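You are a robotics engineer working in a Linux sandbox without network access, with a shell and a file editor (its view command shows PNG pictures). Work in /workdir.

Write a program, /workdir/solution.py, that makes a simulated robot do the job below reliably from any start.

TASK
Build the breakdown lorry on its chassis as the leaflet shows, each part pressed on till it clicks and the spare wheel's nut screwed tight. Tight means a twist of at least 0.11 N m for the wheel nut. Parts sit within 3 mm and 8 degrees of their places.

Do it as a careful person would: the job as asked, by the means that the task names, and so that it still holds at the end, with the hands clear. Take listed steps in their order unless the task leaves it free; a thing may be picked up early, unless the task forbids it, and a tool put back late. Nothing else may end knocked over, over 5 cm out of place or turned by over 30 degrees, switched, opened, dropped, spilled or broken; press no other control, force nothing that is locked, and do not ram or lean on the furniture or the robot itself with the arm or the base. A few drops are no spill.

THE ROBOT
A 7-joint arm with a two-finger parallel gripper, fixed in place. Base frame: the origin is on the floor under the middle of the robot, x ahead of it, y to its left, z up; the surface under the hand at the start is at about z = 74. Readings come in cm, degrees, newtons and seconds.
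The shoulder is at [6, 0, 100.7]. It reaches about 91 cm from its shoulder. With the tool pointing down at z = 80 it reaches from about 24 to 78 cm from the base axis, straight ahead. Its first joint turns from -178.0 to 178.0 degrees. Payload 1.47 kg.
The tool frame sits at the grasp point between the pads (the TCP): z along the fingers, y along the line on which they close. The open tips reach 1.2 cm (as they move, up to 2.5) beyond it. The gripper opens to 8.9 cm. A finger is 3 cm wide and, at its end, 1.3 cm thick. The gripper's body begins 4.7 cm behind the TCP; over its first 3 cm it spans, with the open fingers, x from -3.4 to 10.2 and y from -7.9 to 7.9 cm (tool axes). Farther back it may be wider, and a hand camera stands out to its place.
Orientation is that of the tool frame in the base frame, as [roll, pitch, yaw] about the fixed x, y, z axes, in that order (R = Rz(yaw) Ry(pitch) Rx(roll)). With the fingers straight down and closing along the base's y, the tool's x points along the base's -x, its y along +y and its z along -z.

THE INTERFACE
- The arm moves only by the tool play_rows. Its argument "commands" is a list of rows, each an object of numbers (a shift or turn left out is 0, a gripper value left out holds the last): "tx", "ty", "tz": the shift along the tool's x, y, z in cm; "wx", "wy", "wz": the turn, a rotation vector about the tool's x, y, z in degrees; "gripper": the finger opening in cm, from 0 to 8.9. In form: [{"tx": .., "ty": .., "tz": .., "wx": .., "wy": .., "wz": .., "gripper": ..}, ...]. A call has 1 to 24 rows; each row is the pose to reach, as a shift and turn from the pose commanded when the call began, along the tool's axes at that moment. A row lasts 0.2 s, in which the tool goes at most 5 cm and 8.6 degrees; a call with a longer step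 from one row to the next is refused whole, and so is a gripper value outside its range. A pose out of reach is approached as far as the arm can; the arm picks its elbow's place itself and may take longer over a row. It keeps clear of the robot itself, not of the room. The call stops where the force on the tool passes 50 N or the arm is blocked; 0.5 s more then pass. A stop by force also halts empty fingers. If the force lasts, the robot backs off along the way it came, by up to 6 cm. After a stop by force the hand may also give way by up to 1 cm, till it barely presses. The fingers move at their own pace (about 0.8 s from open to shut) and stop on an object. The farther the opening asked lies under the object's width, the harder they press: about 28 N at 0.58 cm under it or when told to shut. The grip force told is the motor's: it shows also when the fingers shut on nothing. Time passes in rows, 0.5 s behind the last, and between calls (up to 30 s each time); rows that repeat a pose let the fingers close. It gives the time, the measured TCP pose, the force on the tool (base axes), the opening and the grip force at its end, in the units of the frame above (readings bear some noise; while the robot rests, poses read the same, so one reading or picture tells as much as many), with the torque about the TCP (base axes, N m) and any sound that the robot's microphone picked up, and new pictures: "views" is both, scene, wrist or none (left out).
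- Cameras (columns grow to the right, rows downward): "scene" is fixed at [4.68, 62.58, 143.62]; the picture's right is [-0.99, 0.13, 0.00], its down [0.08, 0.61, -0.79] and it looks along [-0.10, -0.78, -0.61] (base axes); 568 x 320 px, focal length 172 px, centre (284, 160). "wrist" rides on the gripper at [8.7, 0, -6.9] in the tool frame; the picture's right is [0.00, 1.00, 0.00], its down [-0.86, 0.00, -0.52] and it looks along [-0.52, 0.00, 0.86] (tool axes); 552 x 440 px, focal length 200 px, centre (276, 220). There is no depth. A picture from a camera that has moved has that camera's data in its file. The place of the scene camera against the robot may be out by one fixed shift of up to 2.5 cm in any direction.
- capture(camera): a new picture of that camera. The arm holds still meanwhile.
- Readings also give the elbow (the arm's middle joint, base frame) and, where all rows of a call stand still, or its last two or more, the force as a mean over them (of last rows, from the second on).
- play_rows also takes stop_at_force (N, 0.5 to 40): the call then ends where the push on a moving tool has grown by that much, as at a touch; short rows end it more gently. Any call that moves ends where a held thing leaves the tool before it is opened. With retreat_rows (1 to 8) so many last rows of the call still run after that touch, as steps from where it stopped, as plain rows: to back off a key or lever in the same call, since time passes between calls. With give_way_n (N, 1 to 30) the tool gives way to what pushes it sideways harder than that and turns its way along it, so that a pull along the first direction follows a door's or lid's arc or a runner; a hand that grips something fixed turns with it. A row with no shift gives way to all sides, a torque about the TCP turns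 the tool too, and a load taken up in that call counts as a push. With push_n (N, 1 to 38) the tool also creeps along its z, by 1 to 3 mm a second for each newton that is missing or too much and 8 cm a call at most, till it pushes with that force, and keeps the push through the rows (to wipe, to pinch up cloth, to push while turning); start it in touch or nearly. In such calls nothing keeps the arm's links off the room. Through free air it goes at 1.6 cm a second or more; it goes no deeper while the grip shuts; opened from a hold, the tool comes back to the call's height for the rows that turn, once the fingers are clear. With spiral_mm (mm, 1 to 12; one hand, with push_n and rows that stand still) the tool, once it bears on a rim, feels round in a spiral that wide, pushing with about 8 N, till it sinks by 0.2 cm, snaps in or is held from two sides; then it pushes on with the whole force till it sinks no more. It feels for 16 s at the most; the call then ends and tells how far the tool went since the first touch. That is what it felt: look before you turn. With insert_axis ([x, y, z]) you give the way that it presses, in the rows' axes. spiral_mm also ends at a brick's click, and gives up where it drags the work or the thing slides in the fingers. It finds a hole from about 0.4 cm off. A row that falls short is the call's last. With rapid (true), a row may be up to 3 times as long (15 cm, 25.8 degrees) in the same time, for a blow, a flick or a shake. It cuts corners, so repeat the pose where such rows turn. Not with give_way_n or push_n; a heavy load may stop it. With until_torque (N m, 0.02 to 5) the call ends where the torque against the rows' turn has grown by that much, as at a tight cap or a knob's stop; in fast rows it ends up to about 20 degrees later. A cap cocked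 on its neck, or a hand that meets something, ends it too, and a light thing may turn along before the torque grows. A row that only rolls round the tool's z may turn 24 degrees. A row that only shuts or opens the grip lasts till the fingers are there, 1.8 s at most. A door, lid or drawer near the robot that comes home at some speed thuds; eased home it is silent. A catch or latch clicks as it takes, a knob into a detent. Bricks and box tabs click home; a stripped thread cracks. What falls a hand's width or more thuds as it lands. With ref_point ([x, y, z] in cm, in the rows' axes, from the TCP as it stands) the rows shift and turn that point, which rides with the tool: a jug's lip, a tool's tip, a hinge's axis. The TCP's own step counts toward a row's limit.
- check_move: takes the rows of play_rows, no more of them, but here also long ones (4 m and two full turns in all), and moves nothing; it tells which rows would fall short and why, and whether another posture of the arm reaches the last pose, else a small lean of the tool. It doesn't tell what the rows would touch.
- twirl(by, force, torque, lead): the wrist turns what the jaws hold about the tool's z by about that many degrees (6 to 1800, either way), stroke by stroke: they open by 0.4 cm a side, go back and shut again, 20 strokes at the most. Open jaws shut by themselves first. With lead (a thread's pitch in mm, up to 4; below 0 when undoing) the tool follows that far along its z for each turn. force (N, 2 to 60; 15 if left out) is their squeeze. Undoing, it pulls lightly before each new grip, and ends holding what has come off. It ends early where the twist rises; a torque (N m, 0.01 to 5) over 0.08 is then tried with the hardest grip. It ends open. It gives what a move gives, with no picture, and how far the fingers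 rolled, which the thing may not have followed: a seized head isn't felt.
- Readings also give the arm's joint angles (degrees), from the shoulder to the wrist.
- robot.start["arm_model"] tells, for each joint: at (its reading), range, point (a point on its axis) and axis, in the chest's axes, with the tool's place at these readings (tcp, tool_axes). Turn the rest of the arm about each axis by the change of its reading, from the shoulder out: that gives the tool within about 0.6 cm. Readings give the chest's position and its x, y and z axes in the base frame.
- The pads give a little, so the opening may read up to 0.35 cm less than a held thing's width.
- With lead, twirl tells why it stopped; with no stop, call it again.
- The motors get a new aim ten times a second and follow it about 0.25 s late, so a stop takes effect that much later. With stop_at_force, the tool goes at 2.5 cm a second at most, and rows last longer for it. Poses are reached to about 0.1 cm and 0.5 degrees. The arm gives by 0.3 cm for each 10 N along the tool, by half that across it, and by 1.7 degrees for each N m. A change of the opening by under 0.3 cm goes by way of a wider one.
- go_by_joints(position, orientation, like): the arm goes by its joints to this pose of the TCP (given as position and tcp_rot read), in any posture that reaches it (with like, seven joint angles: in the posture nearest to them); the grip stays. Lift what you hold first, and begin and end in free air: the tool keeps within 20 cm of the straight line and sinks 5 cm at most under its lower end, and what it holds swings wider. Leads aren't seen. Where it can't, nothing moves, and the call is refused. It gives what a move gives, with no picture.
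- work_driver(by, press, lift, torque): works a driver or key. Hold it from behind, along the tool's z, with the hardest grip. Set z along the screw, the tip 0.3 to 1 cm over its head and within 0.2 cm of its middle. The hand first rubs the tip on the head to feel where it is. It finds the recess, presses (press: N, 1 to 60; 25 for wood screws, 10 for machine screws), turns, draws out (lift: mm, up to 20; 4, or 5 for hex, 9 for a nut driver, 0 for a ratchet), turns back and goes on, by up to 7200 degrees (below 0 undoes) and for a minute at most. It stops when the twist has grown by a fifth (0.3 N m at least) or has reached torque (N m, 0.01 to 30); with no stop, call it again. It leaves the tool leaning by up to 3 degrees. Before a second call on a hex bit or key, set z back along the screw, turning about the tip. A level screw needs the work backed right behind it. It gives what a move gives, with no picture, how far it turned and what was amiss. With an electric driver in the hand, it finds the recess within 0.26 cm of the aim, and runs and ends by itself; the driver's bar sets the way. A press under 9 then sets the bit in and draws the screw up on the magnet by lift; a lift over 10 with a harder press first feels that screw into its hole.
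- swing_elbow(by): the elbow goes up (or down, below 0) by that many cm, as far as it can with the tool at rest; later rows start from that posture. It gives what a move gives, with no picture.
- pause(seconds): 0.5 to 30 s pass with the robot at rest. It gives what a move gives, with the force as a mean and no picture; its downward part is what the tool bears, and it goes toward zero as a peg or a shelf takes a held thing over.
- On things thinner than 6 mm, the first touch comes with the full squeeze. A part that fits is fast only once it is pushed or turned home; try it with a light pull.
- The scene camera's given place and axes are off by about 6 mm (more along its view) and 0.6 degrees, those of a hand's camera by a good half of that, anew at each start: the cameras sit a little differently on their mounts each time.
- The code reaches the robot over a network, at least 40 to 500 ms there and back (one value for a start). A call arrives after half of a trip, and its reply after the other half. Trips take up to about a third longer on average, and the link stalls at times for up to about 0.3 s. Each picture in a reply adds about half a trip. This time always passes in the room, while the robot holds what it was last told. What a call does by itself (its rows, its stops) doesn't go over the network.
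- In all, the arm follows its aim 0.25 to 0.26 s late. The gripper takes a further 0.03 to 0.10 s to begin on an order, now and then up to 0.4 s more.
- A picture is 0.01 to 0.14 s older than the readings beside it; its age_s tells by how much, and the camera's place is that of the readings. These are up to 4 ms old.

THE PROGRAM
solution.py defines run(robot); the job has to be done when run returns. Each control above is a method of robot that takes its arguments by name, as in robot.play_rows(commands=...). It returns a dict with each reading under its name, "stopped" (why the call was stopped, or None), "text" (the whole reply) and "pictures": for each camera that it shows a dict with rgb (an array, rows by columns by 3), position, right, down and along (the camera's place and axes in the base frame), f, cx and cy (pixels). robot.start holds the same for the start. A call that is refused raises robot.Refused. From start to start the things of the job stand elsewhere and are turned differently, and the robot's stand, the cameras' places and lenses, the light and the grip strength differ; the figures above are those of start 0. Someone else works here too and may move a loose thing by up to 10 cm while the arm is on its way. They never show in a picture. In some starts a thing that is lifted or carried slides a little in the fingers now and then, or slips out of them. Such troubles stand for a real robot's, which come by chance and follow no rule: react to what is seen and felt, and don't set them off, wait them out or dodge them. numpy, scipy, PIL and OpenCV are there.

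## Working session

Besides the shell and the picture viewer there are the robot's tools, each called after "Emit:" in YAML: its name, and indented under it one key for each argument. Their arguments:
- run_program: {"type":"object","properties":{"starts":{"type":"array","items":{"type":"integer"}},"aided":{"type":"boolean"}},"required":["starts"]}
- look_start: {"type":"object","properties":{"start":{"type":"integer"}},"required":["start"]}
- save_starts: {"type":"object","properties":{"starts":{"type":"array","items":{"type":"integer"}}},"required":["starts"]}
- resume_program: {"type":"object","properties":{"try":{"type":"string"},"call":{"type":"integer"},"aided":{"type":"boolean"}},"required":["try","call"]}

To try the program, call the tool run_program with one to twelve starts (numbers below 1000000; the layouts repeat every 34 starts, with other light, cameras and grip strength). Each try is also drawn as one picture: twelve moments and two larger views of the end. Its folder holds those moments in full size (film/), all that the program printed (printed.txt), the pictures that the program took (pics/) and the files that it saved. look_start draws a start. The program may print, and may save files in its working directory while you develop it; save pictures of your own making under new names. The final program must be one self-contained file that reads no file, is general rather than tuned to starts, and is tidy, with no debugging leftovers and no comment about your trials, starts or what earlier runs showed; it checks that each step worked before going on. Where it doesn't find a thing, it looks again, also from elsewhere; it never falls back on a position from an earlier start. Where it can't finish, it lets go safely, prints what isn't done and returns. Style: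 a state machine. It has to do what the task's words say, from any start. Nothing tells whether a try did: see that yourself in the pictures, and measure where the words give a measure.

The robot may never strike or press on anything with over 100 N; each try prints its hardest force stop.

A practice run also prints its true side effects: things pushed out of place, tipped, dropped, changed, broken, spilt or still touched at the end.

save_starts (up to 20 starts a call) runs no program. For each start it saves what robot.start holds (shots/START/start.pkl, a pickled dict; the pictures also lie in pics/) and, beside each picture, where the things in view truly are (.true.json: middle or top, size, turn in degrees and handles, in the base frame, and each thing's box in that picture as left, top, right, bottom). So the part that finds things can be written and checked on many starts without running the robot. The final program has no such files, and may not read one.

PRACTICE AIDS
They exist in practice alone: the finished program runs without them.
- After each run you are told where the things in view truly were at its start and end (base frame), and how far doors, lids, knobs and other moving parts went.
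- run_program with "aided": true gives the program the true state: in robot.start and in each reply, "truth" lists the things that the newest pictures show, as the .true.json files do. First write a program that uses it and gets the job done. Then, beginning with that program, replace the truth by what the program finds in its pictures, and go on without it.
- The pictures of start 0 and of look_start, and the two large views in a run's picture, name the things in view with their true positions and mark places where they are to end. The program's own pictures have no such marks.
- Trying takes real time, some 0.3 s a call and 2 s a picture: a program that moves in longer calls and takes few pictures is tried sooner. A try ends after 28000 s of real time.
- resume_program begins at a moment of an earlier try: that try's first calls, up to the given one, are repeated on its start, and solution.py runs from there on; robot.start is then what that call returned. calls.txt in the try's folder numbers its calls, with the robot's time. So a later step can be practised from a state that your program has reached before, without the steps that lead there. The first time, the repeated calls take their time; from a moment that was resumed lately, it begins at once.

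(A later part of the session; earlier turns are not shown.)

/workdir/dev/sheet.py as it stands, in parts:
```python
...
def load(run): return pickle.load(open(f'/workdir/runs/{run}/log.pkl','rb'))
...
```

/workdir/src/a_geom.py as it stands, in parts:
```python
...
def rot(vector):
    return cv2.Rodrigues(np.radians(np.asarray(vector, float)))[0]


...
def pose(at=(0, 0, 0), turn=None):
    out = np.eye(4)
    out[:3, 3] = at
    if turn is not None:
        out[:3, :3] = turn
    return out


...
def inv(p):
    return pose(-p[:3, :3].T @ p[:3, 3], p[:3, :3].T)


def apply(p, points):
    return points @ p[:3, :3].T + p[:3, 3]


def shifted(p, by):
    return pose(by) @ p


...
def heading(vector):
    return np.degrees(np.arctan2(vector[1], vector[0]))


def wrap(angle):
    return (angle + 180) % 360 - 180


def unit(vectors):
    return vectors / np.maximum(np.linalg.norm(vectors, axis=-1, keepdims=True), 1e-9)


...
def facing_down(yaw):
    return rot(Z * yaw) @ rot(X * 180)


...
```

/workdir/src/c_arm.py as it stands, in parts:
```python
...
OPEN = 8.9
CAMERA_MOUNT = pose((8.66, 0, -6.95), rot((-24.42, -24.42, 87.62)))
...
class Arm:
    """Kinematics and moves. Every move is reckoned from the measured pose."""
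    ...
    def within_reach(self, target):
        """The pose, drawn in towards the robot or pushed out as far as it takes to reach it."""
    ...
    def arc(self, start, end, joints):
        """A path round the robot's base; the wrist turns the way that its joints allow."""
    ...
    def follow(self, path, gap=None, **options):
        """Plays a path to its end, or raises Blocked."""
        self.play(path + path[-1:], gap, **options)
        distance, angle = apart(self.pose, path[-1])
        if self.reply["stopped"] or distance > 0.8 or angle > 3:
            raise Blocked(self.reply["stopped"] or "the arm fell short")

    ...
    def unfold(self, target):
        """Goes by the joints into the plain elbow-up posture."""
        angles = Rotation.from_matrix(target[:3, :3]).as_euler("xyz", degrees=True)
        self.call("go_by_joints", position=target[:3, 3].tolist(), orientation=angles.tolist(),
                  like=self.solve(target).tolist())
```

```bash
cd /workdir; cat src/b_kit.py; cat src/c_arm.py
```

```text
# ------------------------------------------------------------------- the kit
# A part's frame lies in the middle of its underside, x towards the lorry's tail.
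# The chassis' frame lies in the middle of its deck and points the same way.

SIDES = (1, -1)
DECK_HEIGHT = 6.6
STUD_HEIGHT = 0.6
BOLT_X, BOLT_TOP = 7.1, 3.2
TRAY_FLOOR, TRAY_RIM = 0.4, 1.2


def chassis_solids():
    wide = [("white", -14.6, 2.6), ("red", -11.2, 0.4), ("red", -8.8, 0.4), ("black", -5.1, 1.2),
            ("blue", -1.9, 1.03), ("blue", -1.9, 1.83), ("white", 1.0, 3.0), ("white", 0.9, 0.8),
            ("white", 1.7, 0.8), ("red", 12.5, 0.8), ("red", 14.1, 0.8)]
    narrow = [(-12.92, 2.32), (-7.08, 2.32), (-5.72, 3.32), (-0.88, 3.32)]
    return ([("grey", box(30.54, 7.95, (-0.4, 0))), ("metal", rod((BOLT_X, 0, 0), (BOLT_X, 0, 3.1), 0.28, 12))]
            + [(colour, stud(x, s * y, 0, 0.77, 0.57, 0.1)) for colour, x, y in wide for s in SIDES]
            + [("yellow", stud(x, s * y, 0, 0.48, 0.57, 0.1)) for x, y in narrow for s in SIDES])


def undercarriage_solids():
    return [("black", box((-11, 11), 12.4, (-DECK_HEIGHT, -5.9))), ("grey", box(20, 4, (-DECK_HEIGHT, -0.4)))] + [
        ("black", rod((x, s * 4.1, -3), (x, s * 6.5, -3), 3.0, 12)) for x in (-9.6, 9.2) for s in SIDES]


def boom_corners():
    foot, head = np.array([0.21, 0, 1.73]), np.array([4.02, 0, 7.6])
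    across = np.cross(unit(head - foot), Y)
    return np.array([end + a * 0.49 * across + b * 0.435 * Y for end in (foot, head) for a in SIDES for b in SIDES])


class Kind:
    """One kind of part: its shape, the boxes that the pads may pinch along an axis, its symmetry."""

    def __init__(self, name, solids, grips, turns=1):
        self.name, self.shape, self.grips, self.turns = name, Shape(solids), grips, turns
        self.twins = [spin(Z, 360 * k / turns) for k in range(turns)]
        self.round = turns > 4
        cloud = np.vstack([self.shape.edge, self.shape.skin])
        self.cloud = cloud[np.unique(np.round(cloud / 0.3), axis=0, return_index=True)[1]]


def all_round(corners):
    return [(axis, corners) for axis in range(3)]


KINDS = {kind.name: kind for kind in [
    Kind("drive motor",
         [("red", box(4.33, 2.95, (0, 1.36))), ("metal", rod((-1.96, 0, 1.8), (0.92, 0, 1.8), 1.09)),
          ("black", rod((0.92, 0, 1.8), (1.91, 0, 1.8), 1.08))],
         [(1, box(4.4, 3.0, (0, 1.4))), (0, box(4.4, 3.0, (0, 1.4))), (2, box(4.0, 0.8, (0, 2.9)))]),
    Kind("battery pack",
         [("white", box(2.55, 3.34, (0, 2.6))), ("purple", box(2.62, 3.42, (1.75, 2.23)))],
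         all_round(box(2.6, 3.4, (0, 2.6))), turns=2),
    Kind("dashboard",
         [("black", box(1.32, 5.12, (0, 2.6))), ("grey", rod((0.78, -1.5, 3.14), (0.94, -1.5, 3.28), 0.78, 16))],
         [(1, box(1.4, 5.2, (0, 2.6))), (0, box(1.4, (-0.4, 2.6), (0, 2.6))), (2, box(1.4, (-0.4, 2.6), (0, 2.6)))]),
    Kind("seat",
         [("blue", box(2.12, 2.33, (0, 1.38))), ("blue", rounded(box((0.13, 1.08), 2.34, (0.9, 3.97)), 0.25))],
         [(1, box((-0.4, 1.1), 2.4, (0, 4.0))), (0, box((0.1, 1.1), 2.4, (1.5, 4.0)))]),
    Kind("cab",
         [("yellow", box(5.93, 7.72, (0, 6.75))), ("glass", box((-2.985, 0), 6.62, (3.62, 6.35))),
          ("glass", box((-2.44, 1.26), 7.76, (3.62, 6.35)))]
         + [("yellow", stud(-0.8, s * 1.2, 6.75, 0.77, 0.63, 0.1)) for s in SIDES],
         [(0, box(6.0, 7.8, (0, 6.8))), (1, box(6.0, 7.8, (0, 6.8))), (2, box((0, 3.0), 7.8, (0, 6.8)))]),
    Kind("bumper",
         [("metal", box(1.56, 9.12, (0, 1.6)))]
         + [("white", rod((-0.78, s * 3.4, 0.94), (-1.02, s * 3.4, 0.94), 0.54, 16)) for s in SIDES],
         [(0, box(1.6, 5.6, (0, 1.6))), (2, box(1.6, 9.2, (0, 1.6)))]),
    Kind("bonnet",
         [("yellow", box(6.9, 5.74, (0, 3.76))), ("glass", box((-3.5, 0), 3.92, (0.73, 3.4)))],
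         [(1, box(7.0, 5.8, (0, 3.8))), (0, box(7.0, 5.8, (0, 3.8))), (2, box(7.0, 5.8, (0, 3.8)))]),
    Kind("spare wheel",
         [("black", rod((0, 0, 0.05), (0, 0, 1.87), 2.8)), ("white", rod((0, 0, 0.02), (0, 0, 1.89), 1.76)),
          ("metal", rod((0, 0, 0.01), (0, 0, 1.905), 1.48)), ("metal", rod((0, 0, 0), (0, 0, 1.92), 0.29, 12))],
         [(1, box(1.6, 5.8, (0, 2.0))), (2, box(5.0, 5.0, (0, 2.0)))], turns=12),
    Kind("wheel nut",
         [("red", rod((0, 0, 0.015), (0, 0, 1.5), 1.25)), ("glass", rod((0, 0, 0), (0, 0, 1.515), 0.31, 12))],
         [(1, box(1.2, 2.6, (0, 1.5))), (2, box(2.2, 2.2, (0, 1.5)))], turns=12),
    Kind("light bar",
         [("black", box(1.5, 5.1, (0, 1.07))), ("white", box(1.35, 1.58, (1.07, 1.7)))]
         + [("orange", rounded(box(1.35, (s * 0.79, s * 2.45), (0.87, 1.88)), 0.25)) for s in SIDES],
         [(0, box(1.6, 5.2, (0, 1.1))), (1, box(1.6, 5.2, (0, 1.1))), (2, box(1.4, 5.0, (0, 1.9)))], turns=2),
    Kind("exhaust stack",
         [("black", box(1.73, 1.73, (0, 1.48))), ("grey", rod((0, 0, 1.48), (0, 0, 5.64), 0.7)),
          ("grey", rod((0, 0, 5.64), (0, 0, 7.8), 0.47, 16)), ("glass", rod((0, 0, 7), (0, 0, 7.815), 0.28, 12))],
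         [(1, box(0.8, 1.4, (1.6, 5.6)))], turns=4),
    Kind("crane post",
         [("red", box(3.13, 3.13, (0, 1.6))), ("red", box(2.38, 2.38, (1.6, 4.0)))]
         + [("red", stud(a * 0.4, b * 0.4, 4.0, 0.77, 0.6, 0.1)) for a in SIDES for b in SIDES]
         + [("glass", rod((a * 0.6, -1.205, z), (a * 0.6, 1.205, z), 0.36, 6)) for a in SIDES for z in (2.2, 3.4)],
         [(0, box(2.4, 2.4, (1.7, 4.0))), (1, box(2.4, 2.4, (1.7, 4.0))), (0, box(3.2, 3.2, (0, 1.6))),
          (1, box(3.2, 3.2, (0, 1.6)))], turns=2),
    Kind("crane jib",
         [("orange", box(3.52, 2.55, (0, 1.6))), ("grey", rod((-0.92, -1.01, 2.35), (-0.92, 1.01, 2.35), 0.79)),
          ("orange", boom_corners())],
         [(1, box(3.6, 2.6, (0, 1.6)))]),
]}

# The leaflet's steps in their order: the part, and its place on the deck.
LEAFLET = [
    ("battery pack", (1.3, 0, 0)),
    ("drive motor", (-10.0, 0, 0)),
    ("dashboard", (-5.1, 0, 0)),
    ("seat", (-1.9, -1.43, 0)),
    ("seat", (-1.9, 1.43, 0)),
    ("cab", (-3.3, 0, 0)),
    ("bumper", (-14.6, 0, 0)),
    ("bonnet", (-10.0, 0, 0)),
    ("spare wheel", (BOLT_X, 0, 0)),
    ("wheel nut", (BOLT_X, 0, 2.0)),
    ("light bar", (-4.1, 0, 6.8)),
    ("exhaust stack", (1.0, 3.0, 0)),
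    ("exhaust stack", (1.0, -3.0, 0)),
    ("crane post", (13.3, 0, 0)),
    ("crane jib", (13.3, 0, 4.0)),
]

CHASSIS = Shape(chassis_solids(), 0.2)
UNDERCARRIAGE = Shape(undercarriage_solids(), 0.3)


# ------------------------------------------------------------------- the arm

OPEN = 8.9
CAMERA_MOUNT = pose((8.66, 0, -6.95), rot((-24.42, -24.42, 87.62)))


def tip_reach(gap):
    """How far the fingertips stand out beyond the tool point; the fingers swing on 5.5 cm links."""
    return np.sqrt(5.5 ** 2 - (gap / 2 - 0.9) ** 2) - 3.0


def finger_solids(gap):
    tip, solids = tip_reach(gap), []
    for s in SIDES:
        outline = [(0.6, 1.0), (1.25, 1.4), (1.6, 3.9), (3.4, 5.6), (3.4, 9), (0.3, 9), (0.3, 3.9)]
        solids.append(("black", box(3.0, (s * gap / 2, s * (gap / 2 + 0.62)), (tip - 3.9, tip))))
        solids.append(("black", np.array([(a * (0.6 if back < 3 else 1.5), s * (gap / 2 + out), tip - back)
                                          for a in SIDES for out, back in outline])))
    return solids


def hand_clearance(points, shut, opened):
    """The least distance of points (tool frame) from the hand, its fingers anywhere between two gaps."""
    if not len(points):
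        return np.inf
    x, y, z = points[:, 0], np.abs(points[:, 1]), points[:, 2]
    back = tip_reach(shut) - z
    wedge = (y - opened / 2 - np.minimum(0.65 + 0.5 * np.maximum(back, 0), 3.5)) * 0.9
    finger = np.maximum.reduce([np.abs(x) - 1.5, shut / 2 - y, wedge, -back])
    body = np.maximum.reduce([-3.5 - x, x - 10.4, y - 7.9, z + 4.7])
    return min(finger.min(), body.min() - 0.3)


def hand_corners(shut, opened):
    return np.vstack([box(3.0, opened + 1.3, (0, tip_reach(shut))), box((-3.5, 10.4), 15.8, (-12, -4.7))])


class Blocked(Exception):
    """A move did not get where it should."""


class Dropped(Exception):
    """The held part has left the fingers."""


class Arm:
    """Kinematics and moves. Every move is reckoned from the measured pose."""

    def __init__(self, robot):
        self.robot = robot
        model, chest = robot.start["arm_model"], np.array(robot.start["chest position"])
        self.rest, self.limits = np.array(model["at"]), np.array(model["range"]) + (5, -5)
        self.pivots, self.axes = model["point"] + chest, unit(np.array(model["axis"]))
        tool_axes = Rotation.from_matrix(np.array(model["tool_axes"]).T).as_matrix()
        self.rest_pose = pose(model["tcp"] + chest, tool_axes)
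        self.shoulder = self.pivots[0]
        self.sounds = []
        self._read(robot.start)

    def _read(self, reply):
        self.reply = reply
        self.pose = pose(reply["position"], Rotation.from_euler("xyz", reply["tcp_rot"], degrees=True).as_matrix())
        self.gap, self.joints = reply["finger_gap"], np.array(reply["joint angles"])
        self.force = np.array(reply.get("mean force", reply["ft_force"]))
        if reply.get("heard"):
            self.sounds.append(str(reply["heard"]))
        return reply

    def call(self, control, **arguments):
        try:
            reply = self._read(getattr(self.robot, control)(**arguments))
        except self.robot.Refused as refusal:
            raise Blocked(f"{control} was refused: {refusal}") from None
        if "left the tool" in reply["text"]:
            raise Dropped()
        return reply

    def forward(self, joints):
        """The tool's pose, and a point on each joint's axis and its direction."""
        chain, pivots, axes = np.eye(4), [], []
        for pivot, axis, angle in zip(self.pivots, self.axes, joints - self.rest):
            pivots.append(apply(chain, pivot))
            axes.append(chain[:3, :3] @ axis)
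            turn = rot(axis * angle)
            chain = chain @ pose(pivot - turn @ pivot, turn)
        return chain @ self.rest_pose, np.array(pivots), np.array(axes)

    def solve(self, target):
        """Joint angles for a pose with the elbow up, or None where it is out of comfortable reach."""
        wrist = target[:3, 3] - 24.7 * target[:3, 2] - self.shoulder
        if np.linalg.norm(wrist) > 73 or np.hypot(*wrist[:2]) < 19:
            return None
        bearing = heading(wrist)
        level = aligning(target[:3, 2], -Z) @ target[:3, 0]
        joints = np.array([bearing, 10, 0, 100, 0, 70, np.clip(wrap(bearing - heading(level)), -170, 170)])
        ease = np.array([1, 1, 0.2, 1, 1, 1, 1])
        for _ in range(40):
            now, pivots, axes = self.forward(joints)
            error = np.r_[target[:3, 3] - now[:3, 3], 30 * np.radians(rotvec(target @ inv(now)))]
            if np.linalg.norm(error) < 0.03:
                return joints if joints[3] > 27 and joints[5] > 8 and abs(joints[2]) < 15 else None
            jacobian = np.c_[np.cross(axes, now[:3, 3] - pivots), 30 * axes].T * ease
            step = np.degrees(jacobian.T @ np.linalg.solve(jacobian @ jacobian.T + 4 * np.eye(6), error)) * ease
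            joints = np.clip(joints + step / max(1, np.abs(step).max() / 25), *self.limits.T)
        return None

    def within_reach(self, target):
        """The pose, drawn in towards the robot or pushed out as far as it takes to reach it."""
        outward = unit((target[:3, 3] - self.shoulder) * (1, 1, 0))
        way = -outward if np.hypot(*(target[:3, 3] - self.shoulder)[:2]) > 45 else outward
        for distance in np.arange(0, 24, 1.5):
            if self.solve(shifted(target, way * distance)) is not None:
                return shifted(target, way * distance)
        raise Blocked("out of reach")

    def play(self, path, gap=None, **options):
        """Plays the poses of a path as rows, in as many calls as it takes."""
        views = options.pop("views", "none")
        for first in range(0, len(path), 20):
            rows = []
            for target in path[first:first + 20]:
                local = inv(self.pose) @ target
                row = dict(zip(("tx", "ty", "tz", "wx", "wy", "wz"), np.r_[local[:3, 3], rotvec(local)].tolist()))
                rows.append(row if gap is None else {**row, "gripper": float(np.clip(gap, 0, OPEN))})
            last = first + 20 >= len(path)
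            self.call("play_rows", commands=rows, views=views if last else "none", **options)
            if self.reply["stopped"] or not last and apart(self.pose, path[first + 19])[0] > 1:
                break
        return self.reply

    @staticmethod
    def line(start, end, pace=3.5):
        distance, angle = apart(start, end)
        count = int(max(distance / pace, angle / 6.5)) + 1
        twist = np.r_[end[:3, 3] - start[:3, 3], rotvec(end @ inv(start))]
        return [nudged(start, twist * k / count) for k in range(1, count + 1)]

    def arc(self, start, end, joints):
        """A path round the robot's base; the wrist turns the way that its joints allow."""
        goal = self.solve(end)
        if goal is None:
            raise Blocked("out of reach")
        a, b = start[:3, 3] - self.shoulder, end[:3, 3] - self.shoulder
        off_start = rotvec(start @ inv(self.forward(joints)[0]))
        dense = []
        for t in np.linspace(0, 1, 121)[1:]:
            radius = np.hypot(*a[:2]) * (1 - t) + np.hypot(*b[:2]) * t
            at = rot(Z * (heading(a) + t * wrap(heading(b) - heading(a)))) @ (radius, 0, a[2] * (1 - t) + b[2] * t)
            turn = rot(off_start * (1 - t)) @ self.forward(joints + t * (goal - joints))[0][:3, :3]
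            dense.append(pose(self.shoulder + at, turn))
        path = [start]
        for here, ahead in zip(dense, dense[1:]):
            distance, angle = apart(path[-1], ahead)
            if distance > 3.6 or angle > 7:
                path.append(here)
        return path[1:] + [end]

    def follow(self, path, gap=None, **options):
        """Plays a path to its end, or raises Blocked."""
        self.play(path + path[-1:], gap, **options)
        distance, angle = apart(self.pose, path[-1])
        if self.reply["stopped"] or distance > 0.8 or angle > 3:
            raise Blocked(self.reply["stopped"] or "the arm fell short")

    def move(self, target, gap=None, pace=3.5, **options):
        self.follow(self.line(self.pose, target, pace), gap, **options)

    def settle(self, target, tolerance=0.05):
        """Takes up the small error that is left after a move."""
        for _ in range(3):
            distance, angle = apart(self.pose, target)
            if distance < tolerance and angle < 0.35:
                break
            self.move(target, pace=1)

    def set_gap(self, gap, **options):
        self.play([self.pose] * 3, gap, **options)

    def unfold(self, target):
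        """Goes by the joints into the plain elbow-up posture."""
        angles = Rotation.from_matrix(target[:3, :3]).as_euler("xyz", degrees=True)
        self.call("go_by_joints", position=target[:3, 3].tolist(), orientation=angles.tolist(),
                  like=self.solve(target).tolist())
```

```bash
cd /workdir; cat dev/fitlib.py; cat dev/sheet.py; cat dev/up.py; cat dev/fitcha.py; cat solution.py | head -150
```

```text
import sys; sys.path.insert(0,'/workdir/src')
from a_geom import *
import pickle
from scipy.optimize import least_squares
from sheet import tile, load
np.set_printoptions(precision=3,suppress=True,linewidth=170)
NOM=pose((8.66,0,-6.96),rot([-24.42,-24.42,87.62]))
class V:
    def __init__(s,r):
        c=r['pictures']['wrist']; s.rgb=c['rgb']; C=np.c_[c['right'],c['down'],c['along']]; u,_,vt=np.linalg.svd(C)
        s.cam=pose(c['position'],u@vt); s.tool=pose(r['position'],Rotation.from_euler('xyz',r['tcp_rot'],degrees=True).as_matrix()); s.f=c['f']; s.r=r
        s.im=np.log(cv2.GaussianBlur(s.rgb.astype(np.float32),(0,0),.5)+25)
def project(P,f): return P[:,:2]/P[:,2:]*f+(275.5,219.5)
def sample(im,uv):
    sh=uv.shape[:-1]; uv=uv.astype(np.float32).reshape(sh[0],-1,2)
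    return cv2.remap(im,uv[...,0],uv[...,1],cv2.INTER_CUBIC,borderMode=cv2.BORDER_REPLICATE).reshape(*sh,-1)
def measure(v,uv,n,reach):
    s=np.arange(-reach-1,reach+1.01,.5); t=n[:,::-1]*(1,-1)
    g=uv[:,None,None]+s[None,:,None,None]*n[:,None,None]+np.array([-1,0,1])[None,None,:,None]*t[:,None,None]
    p=sample(v.im,g).mean(2); d=np.linalg.norm(p[:,2:]-p[:,:-2],axis=2); s=s[1:-1]
    pk=(d[:,1:-1]>=d[:,:-2])&(d[:,1:-1]>d[:,2:]); sc=pk*np.sqrt(d[:,1:-1])*np.exp(-.5*(s[1:-1]/(reach*.7))**2)
    k=sc.argmax(1); i=np.arange(len(k)); a,b,c=d[i,k],d[i,k+1],d[i,k+2]
    off=s[k+1]+.25*(a-c)/np.minimum(a-2*b+c,-1e-6)
    return off,np.where(sc[i,k]>0,b,0)
def gmask(uv):
    x=np.abs(uv[:,0]-276); y=uv[:,1]
    return (y<395)&(y>3)&(x<272)&~((y>245)&(x>60)&(y>245+(x-130)*.6))
def corr(v,shape,M,f,reach,thr=.05):
    # M: model->camera
    idx,out=shape.edges_seen(inv(M)[:3,3]); P=apply(M,shape.edge[idx]); uv=project(P,f); d=project(apply(M,shape.edge[idx]+.01*shape.along[idx]),f)-uv
    ln=np.linalg.norm(d,axis=1)*100*shape.length[idx]; n=unit(d)[:,::-1]*(1,-1)
    ok=gmask(uv)&(P[:,2]>2); idx,uv,n,out,ln=idx[ok],uv[ok],n[ok],out[ok],ln[ok]
    if not len(idx): return idx,uv,n,np.zeros(0)
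    off,st=measure(v,uv,n,reach); ok=st>thr
    w=np.sqrt(np.minimum(st/.2,1)*np.minimum(ln,2)/2*np.where(out,1,.4))
    return idx[ok],(uv+off[:,None]*n)[ok],n[ok],w[ok]
def draw(v,shape,M,f,S=4,half=None,col=(255,255,0)):
    idx,out=shape.edges_seen(inv(M)[:3,3]); uv=project(apply(M,shape.edge[idx]),f)
    if half:
        c=(uv.min(0)+uv.max(0))/2; h=(uv.max(0)-uv.min(0)).max()/2+8; S=half/h; o=c-h; sz=(2*half,2*half)
    else: o=np.zeros(2); sz=(int(552*S),int(440*S))
    im=cv2.warpAffine(v.rgb[:,:,::-1],np.array([[S,0,-o[0]*S],[0,S,-o[1]*S]]),sz,flags=cv2.INTER_CUBIC)
    im=(255*(im/255.)**.7).astype(np.uint8)
    for p,k in zip((uv-o)*S,out): cv2.circle(im,(int(p[0]*16),int(p[1]*16)),14,col if k else (0,255,0),-1,cv2.LINE_AA,4)
    return im
def tied(shape,verts,idx):
    t=np.array(shape.ties)[idx]; return verts[t[:,0].astype(int)]*(1-t[:,2:])+verts[t[:,1].astype(int)]*t[:,2:]
import sys,pickle,cv2,numpy as np
def load(run): return pickle.load(open(f'/workdir/runs/{run}/log.pkl','rb'))
def proj(c,P):
    d=np.atleast_2d(P)-c['position']; z=d@c['along']
    return np.c_[c['cx']+c['f']*(d@c['right'])/z,c['cy']+c['f']*(d@c['down'])/z]
def tile(ims,n):
    H=max(i.shape[0] for i in ims); W=max(i.shape[1] for i in ims)
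    ims=[cv2.copyMakeBorder(i,0,H-i.shape[0],0,W-i.shape[1],0) for i in ims]
    while len(ims)%n: ims.append(np.zeros_like(ims[0]))
    return np.vstack([np.hstack(ims[i:i+n]) for i in range(0,len(ims),n)])
import sys,cv2,numpy as np
# up.py out scale rot file[:x0,y0,x1,y1] ...
out=sys.argv[1]; sc=float(sys.argv[2]); rot=int(sys.argv[3]); ncol=int(sys.argv[4]); ims=[]
for f in sys.argv[5:]:
    box=None
    if ':' in f: f,b=f.split(':'); box=list(map(int,b.split(',')))
    im=cv2.imread(f)
    if box: im=im[box[1]:box[3],box[0]:box[2]]
    im=cv2.resize(im,None,fx=sc,fy=sc,interpolation=cv2.INTER_CUBIC if sc>1 else cv2.INTER_AREA)
    im=np.ascontiguousarray(np.rot90(im,rot))
    cv2.putText(im,f.split('/')[-1][:-4],(3,14),0,0.45,(255,0,255),1)
    ims.append(im)
H=max(i.shape[0] for i in ims); W=max(i.shape[1] for i in ims)
ims=[cv2.copyMakeBorder(i,0,H-i.shape[0],0,W-i.shape[1],0) for i in ims]
while len(ims)%ncol: ims.append(np.zeros_like(ims[0]))
cv2.imwrite(out,np.vstack([np.hstack(ims[i:i+ncol]) for i in range(0,len(ims),ncol)]))
from fitlib import *
L=load('006_start14'); Vs=[V(r) for t,r in L if t=='cha']
P0=dict(z=80.6,dl=30.5,dw=7.9,dt=.4,w=.78,h=.6,b=.1,yw=.5,yh=.6,bx=-14.6,by=2.6,b1=-12.9,b2=-7.1,bY=2.3,m1=-11.2,m2=-8.8,my=.4,c1=-5.7,c2=-.9,cy=3.3,dx=-5.1,dy=1.2,sx=-1.85,s1=1.05,s2=1.85,kx=1.,ky=3.,a1=.9,a2=1.7,ay=.8,tx=7.1,tr=.3,th=3.2,p1=12.5,p2=14.1,py=.8)
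def solids(p):
    S=[('grey',box(p['dl'],p['dw'],(-p['dt'],0))),('metal',rod((p['tx'],0,0),(p['tx'],0,p['th']),p['tr']))]
    for s in (1,-1):
        for c,x,y in [('white','bx','by'),('red','m1','my'),('red','m2','my'),('black','dx','dy'),('blue','sx','s1'),('blue','sx','s2'),('white','kx','ky'),('white','a1','ay'),('white','a2','ay'),('red','p1','py'),('red','p2','py')]:
            S.append((c,stud(p[x],s*p[y],0,p['w'],p['h'],p['b'])))
        for x,y in [('b1','bY'),('b2','bY'),('c1','cy'),('c2','cy')]: S.append(('yellow',stud(p[x],s*p[y],0,p['yw'],p['yh'],p['b'])))
    return S
keys=list(P0); x=np.r_[-.18,.14,.6,.2,.1,.05,0,0,0,0,[P0[k] for k in keys]]
def unpack(x):
    p=dict(zip(keys,x[10:])); return pose(x[:3],rot(x[3:6])),200.5*(1+x[6]/100),pose((57+x[7],3+x[8],p['z']),rot(Z*(x[9]-90))),p
src=sys.argv[1]
def cam(v): return v.cam if src=='cam' else v.tool@NOM
for it,reach in enumerate([4,3,2,1.5,1.5]):
    D,f,T,p=unpack(x); sh=Shape(solids(p),.2)
    C=[corr(v,sh,inv(cam(v)@D)@T,f,reach) for v in Vs]
    free=np.arange(11) if it<2 else np.arange(len(x))
    x0=x.copy()
    def res(y):
        z=x0.copy(); z[free]=y
        D,f,T,p=unpack(z); vs=np.vstack([a for _,a in solids(p)]); E=tied(sh,vs,slice(None))
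        return np.concatenate([w*((project(apply(inv(cam(v)@D)@T,E[i]),f)-uv)*n).sum(1) for v,(i,uv,n,w) in zip(Vs,C)]+[(y-x0[free])*.3]+[[(p['b']-.1)*3000,(p['dt']-.4)*3000]])
    o=least_squares(res,x[free],loss='soft_l1',f_scale=reach/6,max_nfev=8); x[free]=o.x
    print(reach,x[:10],np.median(np.abs(o.fun)),len(o.fun))
D,f,T,p=unpack(x); print({k:round(float(v),2) for k,v in p.items()})
pickle.dump((D,f,T,p),open(f'cal14_{src}.pkl','wb'))
sh=Shape(solids(p),.12)
for k,v in enumerate(Vs):
    y=np.zeros(6)
    for _ in range(2):
        i,uv,n,w=corr(v,sh,inv(cam(v)@D)@nudged(T,y),f,2)
        y=least_squares(lambda y:w*((project(apply(inv(cam(v)@D)@nudged(T,y),sh.edge[i]),f)-uv)*n).sum(1),y,loss='cauchy',f_scale=.4).x
    print(k,y)
cv2.imwrite('v.png',np.vstack([draw(Vs[k],sh,inv(cam(Vs[k])@D)@T,f,3.4)[a:b] for k,a,b in ((1,560,920),(12,130,720))]))
import numpy as np, pickle, time, os, sys, cv2
from scipy.spatial.transform import Rotation as Rot
np.set_printoptions(precision=2,suppress=True,linewidth=170)
def rpy(a): return Rot.from_euler('xyz',a,degrees=True).as_matrix()
def Rz(d): return rpy([0,0,d])
def Ry(d): return rpy([0,d,0])
def Rx(d): return rpy([d,0,0])
def down(yaw): return rpy([180,0,yaw])
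def rod(w): return cv2.Rodrigues(np.asarray(w,float))[0]
def logm(R): return Rot.from_matrix(R).as_rotvec()
DOWN=rpy([180,0,180])
CAMP=np.array([8.7,0,-6.9])
JP=np.array([[6,0,0],[6,0,0],[6,0,29.3],[11.25,0,29.3],[3.5,0,63.55],[3.5,0,63.55],[-4.1,0,73.25]])+[0,0,100.7]
JA=np.array([[0,0,1],[0,1,0]]*3+[[0,0,1]],float)
TCP0=np.array([-4.1,0,88.23+100.7]); TR0=np.diag([-1.,-1,1])
LIM=np.array([[-175,175],[-116,118],[-175,175],[-3,181],[-175,175],[-95,178],[-175,175]],float)
def fk(q):
    R=np.eye(3);t=np.zeros(3);P=[];A=[]
    for i in range(7):
        P.append(R@JP[i]+t);A.append(R@JA[i]); r=rod(JA[i]*np.radians(q[i]))
        t=t+R@(JP[i]-r@JP[i]);R=R@r
    return R@TCP0+t,R@TR0,np.array(P),np.array(A)
def ik(p,R,q=None):
    az=np.degrees(np.arctan2(p[1],p[0]-6))
    if q is None:
        yaw=np.degrees(np.arctan2(R[1,0],R[0,0])) if abs(R[2,0])<.7 else np.degrees(np.arctan2(R[0,1],-R[1,1]))
        q=np.array([az,10,0,90,0,80,(az-yaw+180)%360-180.])
    q=np.array(q,float)
    for it in range(80):
        t,T,P,A=fk(q); e=np.r_[p-t,30*logm(R@T.T)]
        if np.linalg.norm(e)<0.01: return q
        J=np.c_[np.cross(A,t-P),30*A].T*[1,1,.3,1,1,1,1]
        dq=np.degrees(J.T@np.linalg.solve(J@J.T+4*np.eye(6),e))*[1,1,.3,1,1,1,1]
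        q=np.clip(q+dq/max(1,np.abs(dq).max()/20),LIM[:,0]+4,LIM[:,1]-4)
    return None
def tip(g): return 1.2+np.sqrt(5.5**2-(3.5465-(8.89-g)/2)**2)-4.204
class Arm:
    def __init__(s,robot):
        s.r=robot; s.last=robot.start; s.sync(); s.log=[]
    def sync(s):
        s.p=np.array(s.last['position'],float); s.R=rpy(s.last['tcp_rot'])
    def go(s,p,R=None,g=None,step=4.0,rot=8.0,hold=2,**kw):
        R=s.R if R is None else R; p=np.array(p,float)
        while True:
            d=s.R.T@(p-s.p); w=Rot.from_matrix(s.R.T@R).as_rotvec(degrees=True)
            n=max(1,int(np.ceil(max(np.linalg.norm(d)/step,np.linalg.norm(w)/rot))))
            m=min(n,24-hold); rows=[]
            for i in list(range(1,m+1))+([m]*hold if m==n else []):
                f=i/n; row=dict(zip(('tx','ty','tz','wx','wy','wz'),map(float,np.r_[d*f,w*f])))
                if g is not None: row['gripper']=g
                rows.append(row)
            s.last=s.r.play_rows(commands=rows,**(kw if m==n else {k:v for k,v in kw.items() if k!='views'}))
            f=m/n; s.p=s.p+s.R@d*f; s.R=s.R@Rot.from_rotvec(w*f,degrees=True).as_matrix()
            if s.last['stopped'] or np.linalg.norm(s.p-s.last['position'])>0.8:
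                print('STOP',s.last['text'][:900].replace('\n',' | ')); s.sync(); break
            if m==n: break
        return s.last
    def jump(s,p,R):
        q=ik(np.array(p,float),R)
        if q is None: print('no ik',p); return False
        try: s.last=s.r.go_by_joints(position=list(map(float,p)),orientation=list(map(float,Rot.from_matrix(R).as_euler('xyz',degrees=True))),like=list(map(float,q)))
        except s.r.Refused as e: print('refused',e); return False
        s.p=np.array(p,float); s.R=R
        print('jump',q,s.last['joint angles'],np.array(s.last['position'])-p,np.degrees(logm(R.T@rpy(s.last['tcp_rot']))),s.last['t'])
        return True
    def look(s,tag,cam,R,**kw):
        r=s.go(np.array(cam)-R@CAMP,R,views='wrist',**kw)
        s.keep(tag,r); return r
    def keep(s,tag,r):
        s.log.append((tag,r)); print(tag,r['t'],r['position'],r['tcp_rot'],r['joint angles'])
    def save(s):
        pickle.dump(s.log,open('log.pkl','wb'))
def hand_pts(g):
    P=[]; t=tip(g)
    for sgn in (1,-1):
        for d in np.arange(0,6.6,.5):
            th=min(3.5,max(1.3,.7+.5*d))
            for x in (-1.5,0,1.5):
                for y in (0,th/2,th): P.append([x,sgn*(g/2+y),t-d])
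    for x in np.linspace(-3.4,10.4,12):
        for y in np.linspace(-1,1,11):
            for z in (-4.7,-7.7,-12): P.append([x,y*(7.9 if x<3.5 else 6),z])
    return np.array(P)
def clear(p,R,g,things,m=0.7):
    W=hand_pts(g)@R.T+p
    if W[:,2].min()<74.4+m: return False
    for t in things:
        L=(W-t['centre'])@Rz(t['yaw']); h=np.array(t['size'])/2
        if t['tilt']: h=h*0+h.max()
        if (np.abs(L)<h+m).all(1).any(): return False
    return True
def alltruth(robot):
    return robot.start['truth']
# name, bbox->origin x offset, target, closing axis, width, grip centre(x,y), tip z, lead-in
PL=[('drive motor',0,(-10,0,0),'y',3.0,(0,0),.3),
('battery pack',0,(1.3,0,0),'y',3.4,(0,0),.9),
('dashboard',-.36,(-5.1,0,0),'y',5.2,(0,0),.9),
('lorry seat',0,(-1.9,1.43,0),'x',1.0,(.6,0),2.8),
('lorry seat',0,(-1.9,-1.43,0),'x',1.0,(.6,-.3),2.8),
('lorry cab',0,(-3.3,0,0),'x',6.0,(0,0),4.),
('front bumper',.15,(-14.6,0,0),'x',1.6,(0,0),.5),
('lorry bonnet',.07,(-10,0,0),'y',5.8,(0,0),1.6),
]
def short(r): return ' '.join(l for l in r['text'].split('\n') if not l.startswith(('chest','elbow','joint','truth')))[:600]
def run(robot):
    a=Arm(robot)
    T=robot.start['truth']
    ch=[t for t in T if t['name']=='lorry chassis'][0]; c=np.array(ch['centre']); c[2]=80.6; CR=Rz(ch['yaw'])
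    used=[]
    for name,ox,tg,ax,w,gc,tz in PL:
        t=[t for t in T if t['name']==name and t['centre'] not in used][0]; used.append(t['centre'])
        print('=====',name)
        def poses(t):
            PR=Rz(t['yaw']); o=np.array([*t['centre'][:2],t['foot_top_z'][0]])+PR@[ox,0,0]
            best=None
            for k in ((0,180) if ax=='y' else (90,-90)):
                G=down(k); g=np.array([*gc,tz+tip(w)])
                p1,R1,p2,R2=o+PR@g,PR@G,c+CR@(tg+g),CR@G
                q1,q2=ik(p1+[0,0,8],R1),ik(p2+[0,0,8],R2)
                if q1 is None or q2 is None: continue
                cost=max(abs(q1[6]),abs(q2[6]))
                if best is None or cost<best[0]: best=cost,p1,R1,p2,R2
            return best[1:]
        p1,R1,p2,R2=poses(t)
        a.jump([p1[0],p1[1],93],R1)
        r=a.go(p1+[0,0,6],R1,g=min(8.9,w+1.8),views='wrist'); a.keep(name+' pre',r)
        t=min([x for x in r['truth'] if x['name']==name],key=lambda x:np.linalg.norm(np.array(x['centre'])-t['centre'])); p1,R1,p2,R2=poses(t)
        r=a.go(p1+[0,0,6],R1)
        r=a.go(p1,R1,step=2); print(short(r))
        r=a.go(p1,R1,g=0,hold=4); print(short(r))
        r=a.go([p1[0],p1[1],94],R1,views='wrist'); a.keep(name+' held',r)
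        a.jump([p2[0],p2[1],max(94,p2[2]+8)],R2)
        r=a.go(p2+[0,0,1.0],R2,step=2,views='wrist'); a.keep(name+' over',r); print([x for x in r['truth'] if x['name']==name])
        print('target',p2)
        for dz in np.arange(.6,-1.0,-.15):
            r=a.go(p2+[0,0,dz],R2,hold=2); print('%.2f'%dz,np.array(r['position'])-p2,r['ft_force'],r['ft_torque'],r['stopped'],[(k,v) for k,v in r.items() if 'sound' in k or 'heard' in k])
            if r['ft_force'][2]>22: break
        print(short(r))
        a.go(np.array([*p2[:2],r['position'][2]]),R2)
        r=a.go(a.p,R2,g=w+.7,hold=3,views='wrist'); a.keep(name+' done',r); print(short(r)); print([x for x in r['truth'] if x['name']==name])
        a.go([p2[0],p2[1],95],R2)
    a.save()
```

View /workdir/start0/pics/000_scene.png

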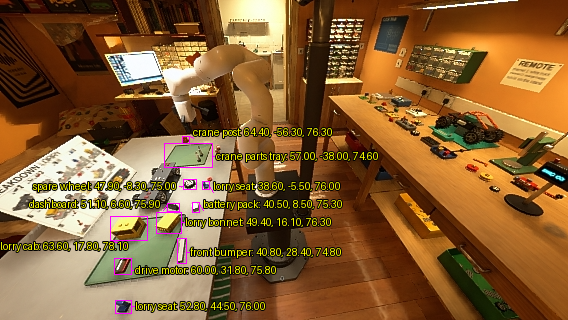

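View /workdir/runs/007_start14/film.png

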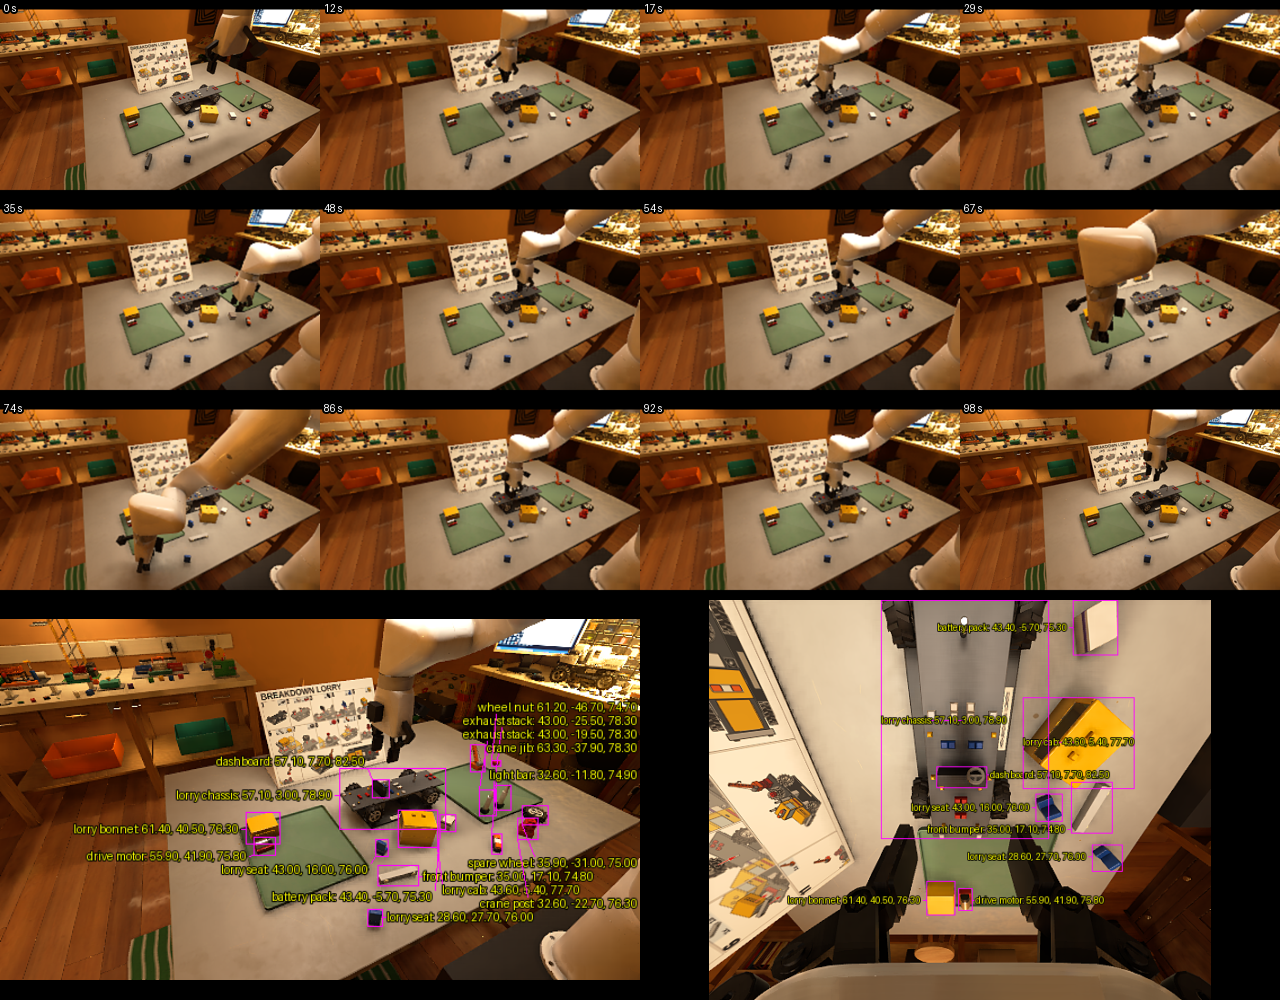

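```bash
cd /workdir; cat > dev/ext.py <<'E'
import sys,pickle,json,glob,numpy as np
sys.path.insert(0,'/workdir/src')
from a_geom import *
np.set_printoptions(precision=1,suppress=True,linewidth=170)
for s in range(34):
    st=pickle.load(open(f'shots/{s}/start.pkl','rb')); T={}
    for f in glob.glob(f'shots/{s}/pics/*.true.json'):
        d=json.load(open(f)); d=d if isinstance(d,list) else d.get('things',d)
        for t in d: T[(t['name'],tuple(t['centre']))]=t
    T=list(T.values())
    if s==0: print(T[0], sorted({t['name'] for t in T}))
    ch=[t for t in T if t['name']=='lorry chassis']; lf=[t for t in T if 'leaflet' in t['name']]
    P=np.array([t['centre'] for t in T if max(t['size'])<12]); sh=np.array([6,0,0])+st['chest position']
    r=np.hypot(*(P-sh)[:,:2].T); b=[heading(p-sh) for p in P]
    c=st['pictures']['wrist']
    out=f"{s} n={len(P)} r {r.min():.0f}-{r.max():.0f} b {min(b):.0f}..{max(b):.0f} chest {st['chest position']} f {c['f']} {c['rgb'].shape[:2]}"
    if ch:
        C=pose(ch[0]['centre'],rot(Z*ch[0]['yaw'])); L=apply(inv(C),P); out+=f" parts y<= {L[:,1].max():.0f} x {L[:,0].min():.0f}..{L[:,0].max():.0f}"
        if lf: out+=f" leaf {apply(inv(C),np.array(lf[0]['centre']))} {wrap(lf[0]['yaw']-ch[0]['yaw'])} {lf[0]['size']}"
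    print(out)
E
python dev/ext.py
```

```text
{'name': 'spare wheel', 'centre': [47.9, -8.3, 75.0], 'size': [5.8, 5.8, 2.0], 'yaw': 97.0, 'tilt': 0, 'foot_top_z': [74.0, 76.0], 'box': [183, 179, 196, 189]} ['battery pack', 'crane jib', 'crane parts tray', 'crane post', 'dashboard', 'drive motor', 'exhaust stack', 'front bumper', 'light bar', 'lorry bonnet', 'lorry cab', 'lorry seat', 'spare wheel', 'wheel nut']
0 n=15 r 33-81 b -54..44 chest [-0.01, -0.0, 100.68] f 200.5 (440, 552)
1 n=15 r 33-64 b -52..46 chest [0.0, -0.0, 100.7] f 200.5 (440, 552)
2 n=15 r 37-80 b -42..46 chest [-0.01, -0.01, 100.71] f 200.5 (440, 552)
3 n=14 r 38-78 b -50..39 chest [0.01, -0.01, 100.71] f 200.5 (440, 552)
4 n=15 r 34-73 b -43..50 chest [0.02, 0.01, 100.71] f 200.5 (440, 552)
5 n=15 r 29-70 b -56..53 chest [0.0, -0.0, 100.71] f 200.5 (440, 552)
6 n=15 r 32-65 b -64..42 chest [-0.0, -0.01, 100.7] f 200.5 (440, 552) parts y<= 4 x -38..48
7 n=15 r 29-73 b -58..60 chest [-0.0, -0.0, 100.71] f 200.5 (440, 552)
8 n=15 r 34-68 b -43..50 chest [0.01, 0.02, 100.7] f 200.5 (440, 552)
9 n=15 r 45-85 b 1..86 chest [-0.0, 0.01, 100.69] f 200.5 (440, 552)
10 n=15 r 29-75 b -57..51 chest [0.01, 0.01, 100.69] f 200.5 (440, 552)
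11 n=15 r 31-70 b -51..53 chest [-0.01, 0.01, 100.69] f 200.5 (440, 552)
12 n=15 r 33-73 b -48..55 chest [-0.0, -0.01, 100.68] f 200.5 (440, 552) parts y<= 4 x -40..49
13 n=15 r 39-77 b -42..55 chest [-0.0, -0.0, 100.7] f 200.5 (440, 552)
14 n=15 r 29-72 b -46..56 chest [-0.0, -0.01, 100.73] f 200.5 (440, 552) parts y<= 6 x -39..50
15 n=15 r 28-63 b -58..47 chest [-0.01, -0.01, 100.71] f 200.5 (440, 552) parts y<= 4 x -38..47
16 n=15 r 27-86 b -28..63 chest [-0.01, 0.01, 100.71] f 200.5 (440, 552)
17 n=15 r 35-75 b -41..52 chest [-0.01, 0.02, 100.7] f 200.5 (440, 552) parts y<= 11 x -38..47
18 n=15 r 33-76 b -52..35 chest [0.01, -0.01, 100.71] f 200.5 (440, 552) parts y<= 0 x -38..46
19 n=15 r 36-82 b -46..51 chest [0.01, -0.01, 100.73] f 200.5 (440, 552) parts y<= 4 x -52..38
20 n=15 r 42-78 b -51..47 chest [-0.02, 0.01, 100.69] f 200.5 (440, 552)
21 n=15 r 29-69 b -51..51 chest [-0.0, 0.0, 100.72] f 200.5 (440, 552)
22 n=15 r 30-72 b -43..58 chest [0.01, -0.02, 100.7] f 200.5 (440, 552) parts y<= 13 x -47..46
23 n=15 r 38-77 b -46..46 chest [-0.01, -0.0, 100.72] f 200.5 (440, 552)
24 n=15 r 29-74 b -58..55 chest [0.0, 0.0, 100.7] f 200.5 (440, 552)
25 n=15 r 34-76 b -51..50 chest [-0.0, -0.0, 100.71] f 200.5 (440, 552) parts y<= 7 x -38..47
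26 n=15 r 33-71 b -58..44 chest [0.01, -0.0, 100.7] f 200.5 (440, 552) parts y<= 4 x -39..39
27 n=15 r 34-73 b -40..49 chest [-0.01, -0.01, 100.69] f 200.5 (440, 552)
28 n=15 r 34-85 b -59..32 chest [-0.02, -0.0, 100.71] f 200.5 (440, 552) parts y<= 10 x -38..42
29 n=15 r 39-76 b -30..46 chest [-0.0, -0.01, 100.72] f 200.5 (440, 552) parts y<= 12 x -39..40
30 n=15 r 40-81 b -50..48 chest [0.01, 0.0, 100.69] f 200.5 (440, 552) parts y<= 8 x -49..49
31 n=15 r 32-72 b -49..53 chest [0.01, 0.02, 100.7] f 200.5 (440, 552) parts y<= 4 x -39..48
32 n=15 r 38-76 b -37..53 chest [0.02, -0.0, 100.7] f 200.5 (440, 552) parts y<= 11 x -49..44
33 n=15 r 27-70 b -51..57 chest [-0.0, -0.01, 100.7] f 200.5 (440, 552)
```

```bash
cd /workdir; cat > dev/m_collect.py <<'E'


import pickle
SURVEY = [(bearing, 44 if k % 2 == 0 else 60) for k, bearing in enumerate(range(-72, 73, 18))]

def aimed(point, yaw, distance, lean=0, row=170):
    turn = facing_down(yaw) @ rot(Y * lean)
    sight = CAMERA_MOUNT[:3, :3] @ unit(np.array([0, (row - 220) / 200, 1]))
    return pose(point - turn @ (CAMERA_MOUNT[:3, 3] + distance * sight), turn)

def run(robot):
    arm = Arm(robot); log = [('start', robot.start)]
    stops = [aimed(rot(Z * b) @ (r, 0, 0) + (6, 0, 74), b, 36, 31, 220) for b, r in SURVEY]
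    if arm.pose[1, 3] > 0: stops.reverse()
    arm.unfold(shifted(stops[0], 4 * Z))
    for stop in stops:
        arm.follow(arm.arc(arm.pose, stop, arm.joints), OPEN, views='wrist'); log.append(('survey', arm.reply))
    ch = [t for _, r in log for t in r['truth'] if t['name'] == 'lorry chassis'][0]
    C = pose((*ch['centre'][:2], 80.6), rot(Z * ch['yaw']))
    for x, yaw, d, lean in [(0, 90, 21, 31), (4, 0, 19, 0), (0, 90, 20, 0), (-4, 180, 19, 0)]:
        arm.follow(arm.arc(arm.pose, arm.within_reach(aimed(apply(C, X * x), ch['yaw'] + yaw, d, lean)), arm.joints), views='wrist'); log.append(('cal', arm.reply))
    print(arm.reply['t'], arm.joints)
    pickle.dump(log, open('log.pkl', 'wb'))
E
cat src/a_geom.py src/b_kit.py src/c_arm.py dev/m_collect.py > solution.py; python -c "
import solution as s, numpy as np
np.set_printoptions(precision=2,suppress=True)
p=s.aimed(np.array([50,0,74]),0,36,31,220); print(p, p@s.CAMERA_MOUNT)"
```

```text
[[ 0.86  0.    0.52 46.26]
 [ 0.   -1.   -0.   -0.01]
 [ 0.52  0.   -0.86 99.58]
 [ 0.    0.    0.    1.  ]] [[ -0.    -1.    -0.    50.1 ]
 [ -1.     0.     0.    -0.01]
 [ -0.     0.    -1.   110.  ]
 [  0.     0.     0.     1.  ]]
```

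Emit:
run_program:
  starts: [9]
  aided: true

```text
start 9: the program ran to its end; ended at 45 s after 15 calls; force stops 0; side effects: none; picture: runs/008_start9/film.png
truly, at the start (base frame, cm): spare wheel middle [56.5, 7.2, 75.0], turned 26.0 degrees; drive motor middle [19.9, 72.0, 75.8], turned -42.0 degrees; lorry bonnet middle [25.3, 75.5, 76.3], turned -45.0 degrees; front bumper middle [32.1, 36.9, 74.8], turned -19.0 degrees; dashboard middle [10.6, 64.8, 76.3], turned 87.0 degrees; lorry seat middle [24.2, 51.2, 76.4], turned -1.0 degrees; lorry seat middle [30.5, 45.0, 76.0], turned 92.0 degrees; lorry cab middle [32.4, 64.6, 78.1], turned -43.0 degrees; battery pack middle [11.1, 52.5, 75.3], turned 74.0 degrees; exhaust stack middle [54.8, 20.2, 78.3], turned -44.0 degrees; exhaust stack middle [59.0, 15.9, 78.3], turned -45.0 degrees; crane post middle [51.6, 27.9, 76.3], turned 53.0 degrees; crane jib middle [72.1, 1.6, 77.9], turned -26.0 degrees; light bar middle [87.0, 24.7, 74.9], turned 61.0 degrees; wheel nut middle [82.7, 9.8, 74.7], turned 74.0 degrees; cab parts tray middle [23.3, 64.4, 74.6], turned -45.0 degrees
truly, at the end (base frame, cm): spare wheel middle [56.5, 7.2, 75.0], turned 26.0 degrees; drive motor middle [19.9, 72.0, 75.8], turned -42.0 degrees; lorry bonnet middle [25.3, 75.5, 76.3], turned -45.0 degrees; front bumper middle [32.1, 36.9, 74.8], turned -19.0 degrees; dashboard middle [10.6, 64.8, 76.3], turned 87.0 degrees; lorry seat middle [24.2, 51.2, 76.4], turned -1.0 degrees; lorry seat middle [30.5, 45.0, 76.0], turned 92.0 degrees; lorry cab middle [32.4, 64.6, 78.1], turned -43.0 degrees; battery pack middle [11.1, 52.5, 75.3], turned 74.0 degrees; exhaust stack middle [54.8, 20.2,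 78.3], turned -44.0 degrees; exhaust stack middle [59.0, 15.9, 78.3], turned -45.0 degrees; crane post middle [51.6, 27.9, 76.3], turned 53.0 degrees; crane jib middle [72.1, 1.6, 77.9], turned -26.0 degrees; light bar middle [87.0, 24.7, 74.9], turned 61.0 degrees; lorry chassis middle [48.8, 46.0, 78.9], turned -45.0 degrees; lorry leaflet middle [72.4, 66.6, 87.3], turned -46.0 degrees
45.1 [ 23.1  38.7  36.   77.7 -22.7  70.8 -74.9]
```

```bash
cd /workdir; ls runs/008_start9/pics | head -40; python dev/up.py dev/v.png 0.7 0 4 runs/008_start9/pics/*wrist.png; cat runs/008_start9/calls.txt | cut -c1-150
```

```text
000_scene.json
000_scene.png
000_wrist.json
000_wrist.png
002_wrist.json
002_wrist.png
003_wrist.json
003_wrist.png
005_wrist.json
005_wrist.png
006_wrist.json
006_wrist.png
007_wrist.json
007_wrist.png
009_wrist.json
009_wrist.png
010_wrist.json
010_wrist.png
011_wrist.json
011_wrist.png
013_wrist.json
013_wrist.png
016_wrist.json
016_wrist.png
017_wrist.json
017_wrist.png
019_wrist.json
019_wrist.png
020_wrist.json
020_wrist.png
1 2.9 s go_by_joints
2 4.3 s play_rows
3 6.9 s play_rows
4 9.4 s play_rows
5 12.1 s play_rows
6 14.6 s play_rows
7 17.1 s play_rows
8 19.7 s play_rows
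9 22.3 s play_rows
10 24.8 s play_rows
11 29.8 s play_rows
12 33.1 s play_rows
13 37.3 s play_rows
14 41.2 s play_rows
15 45.1 s play_rows
```

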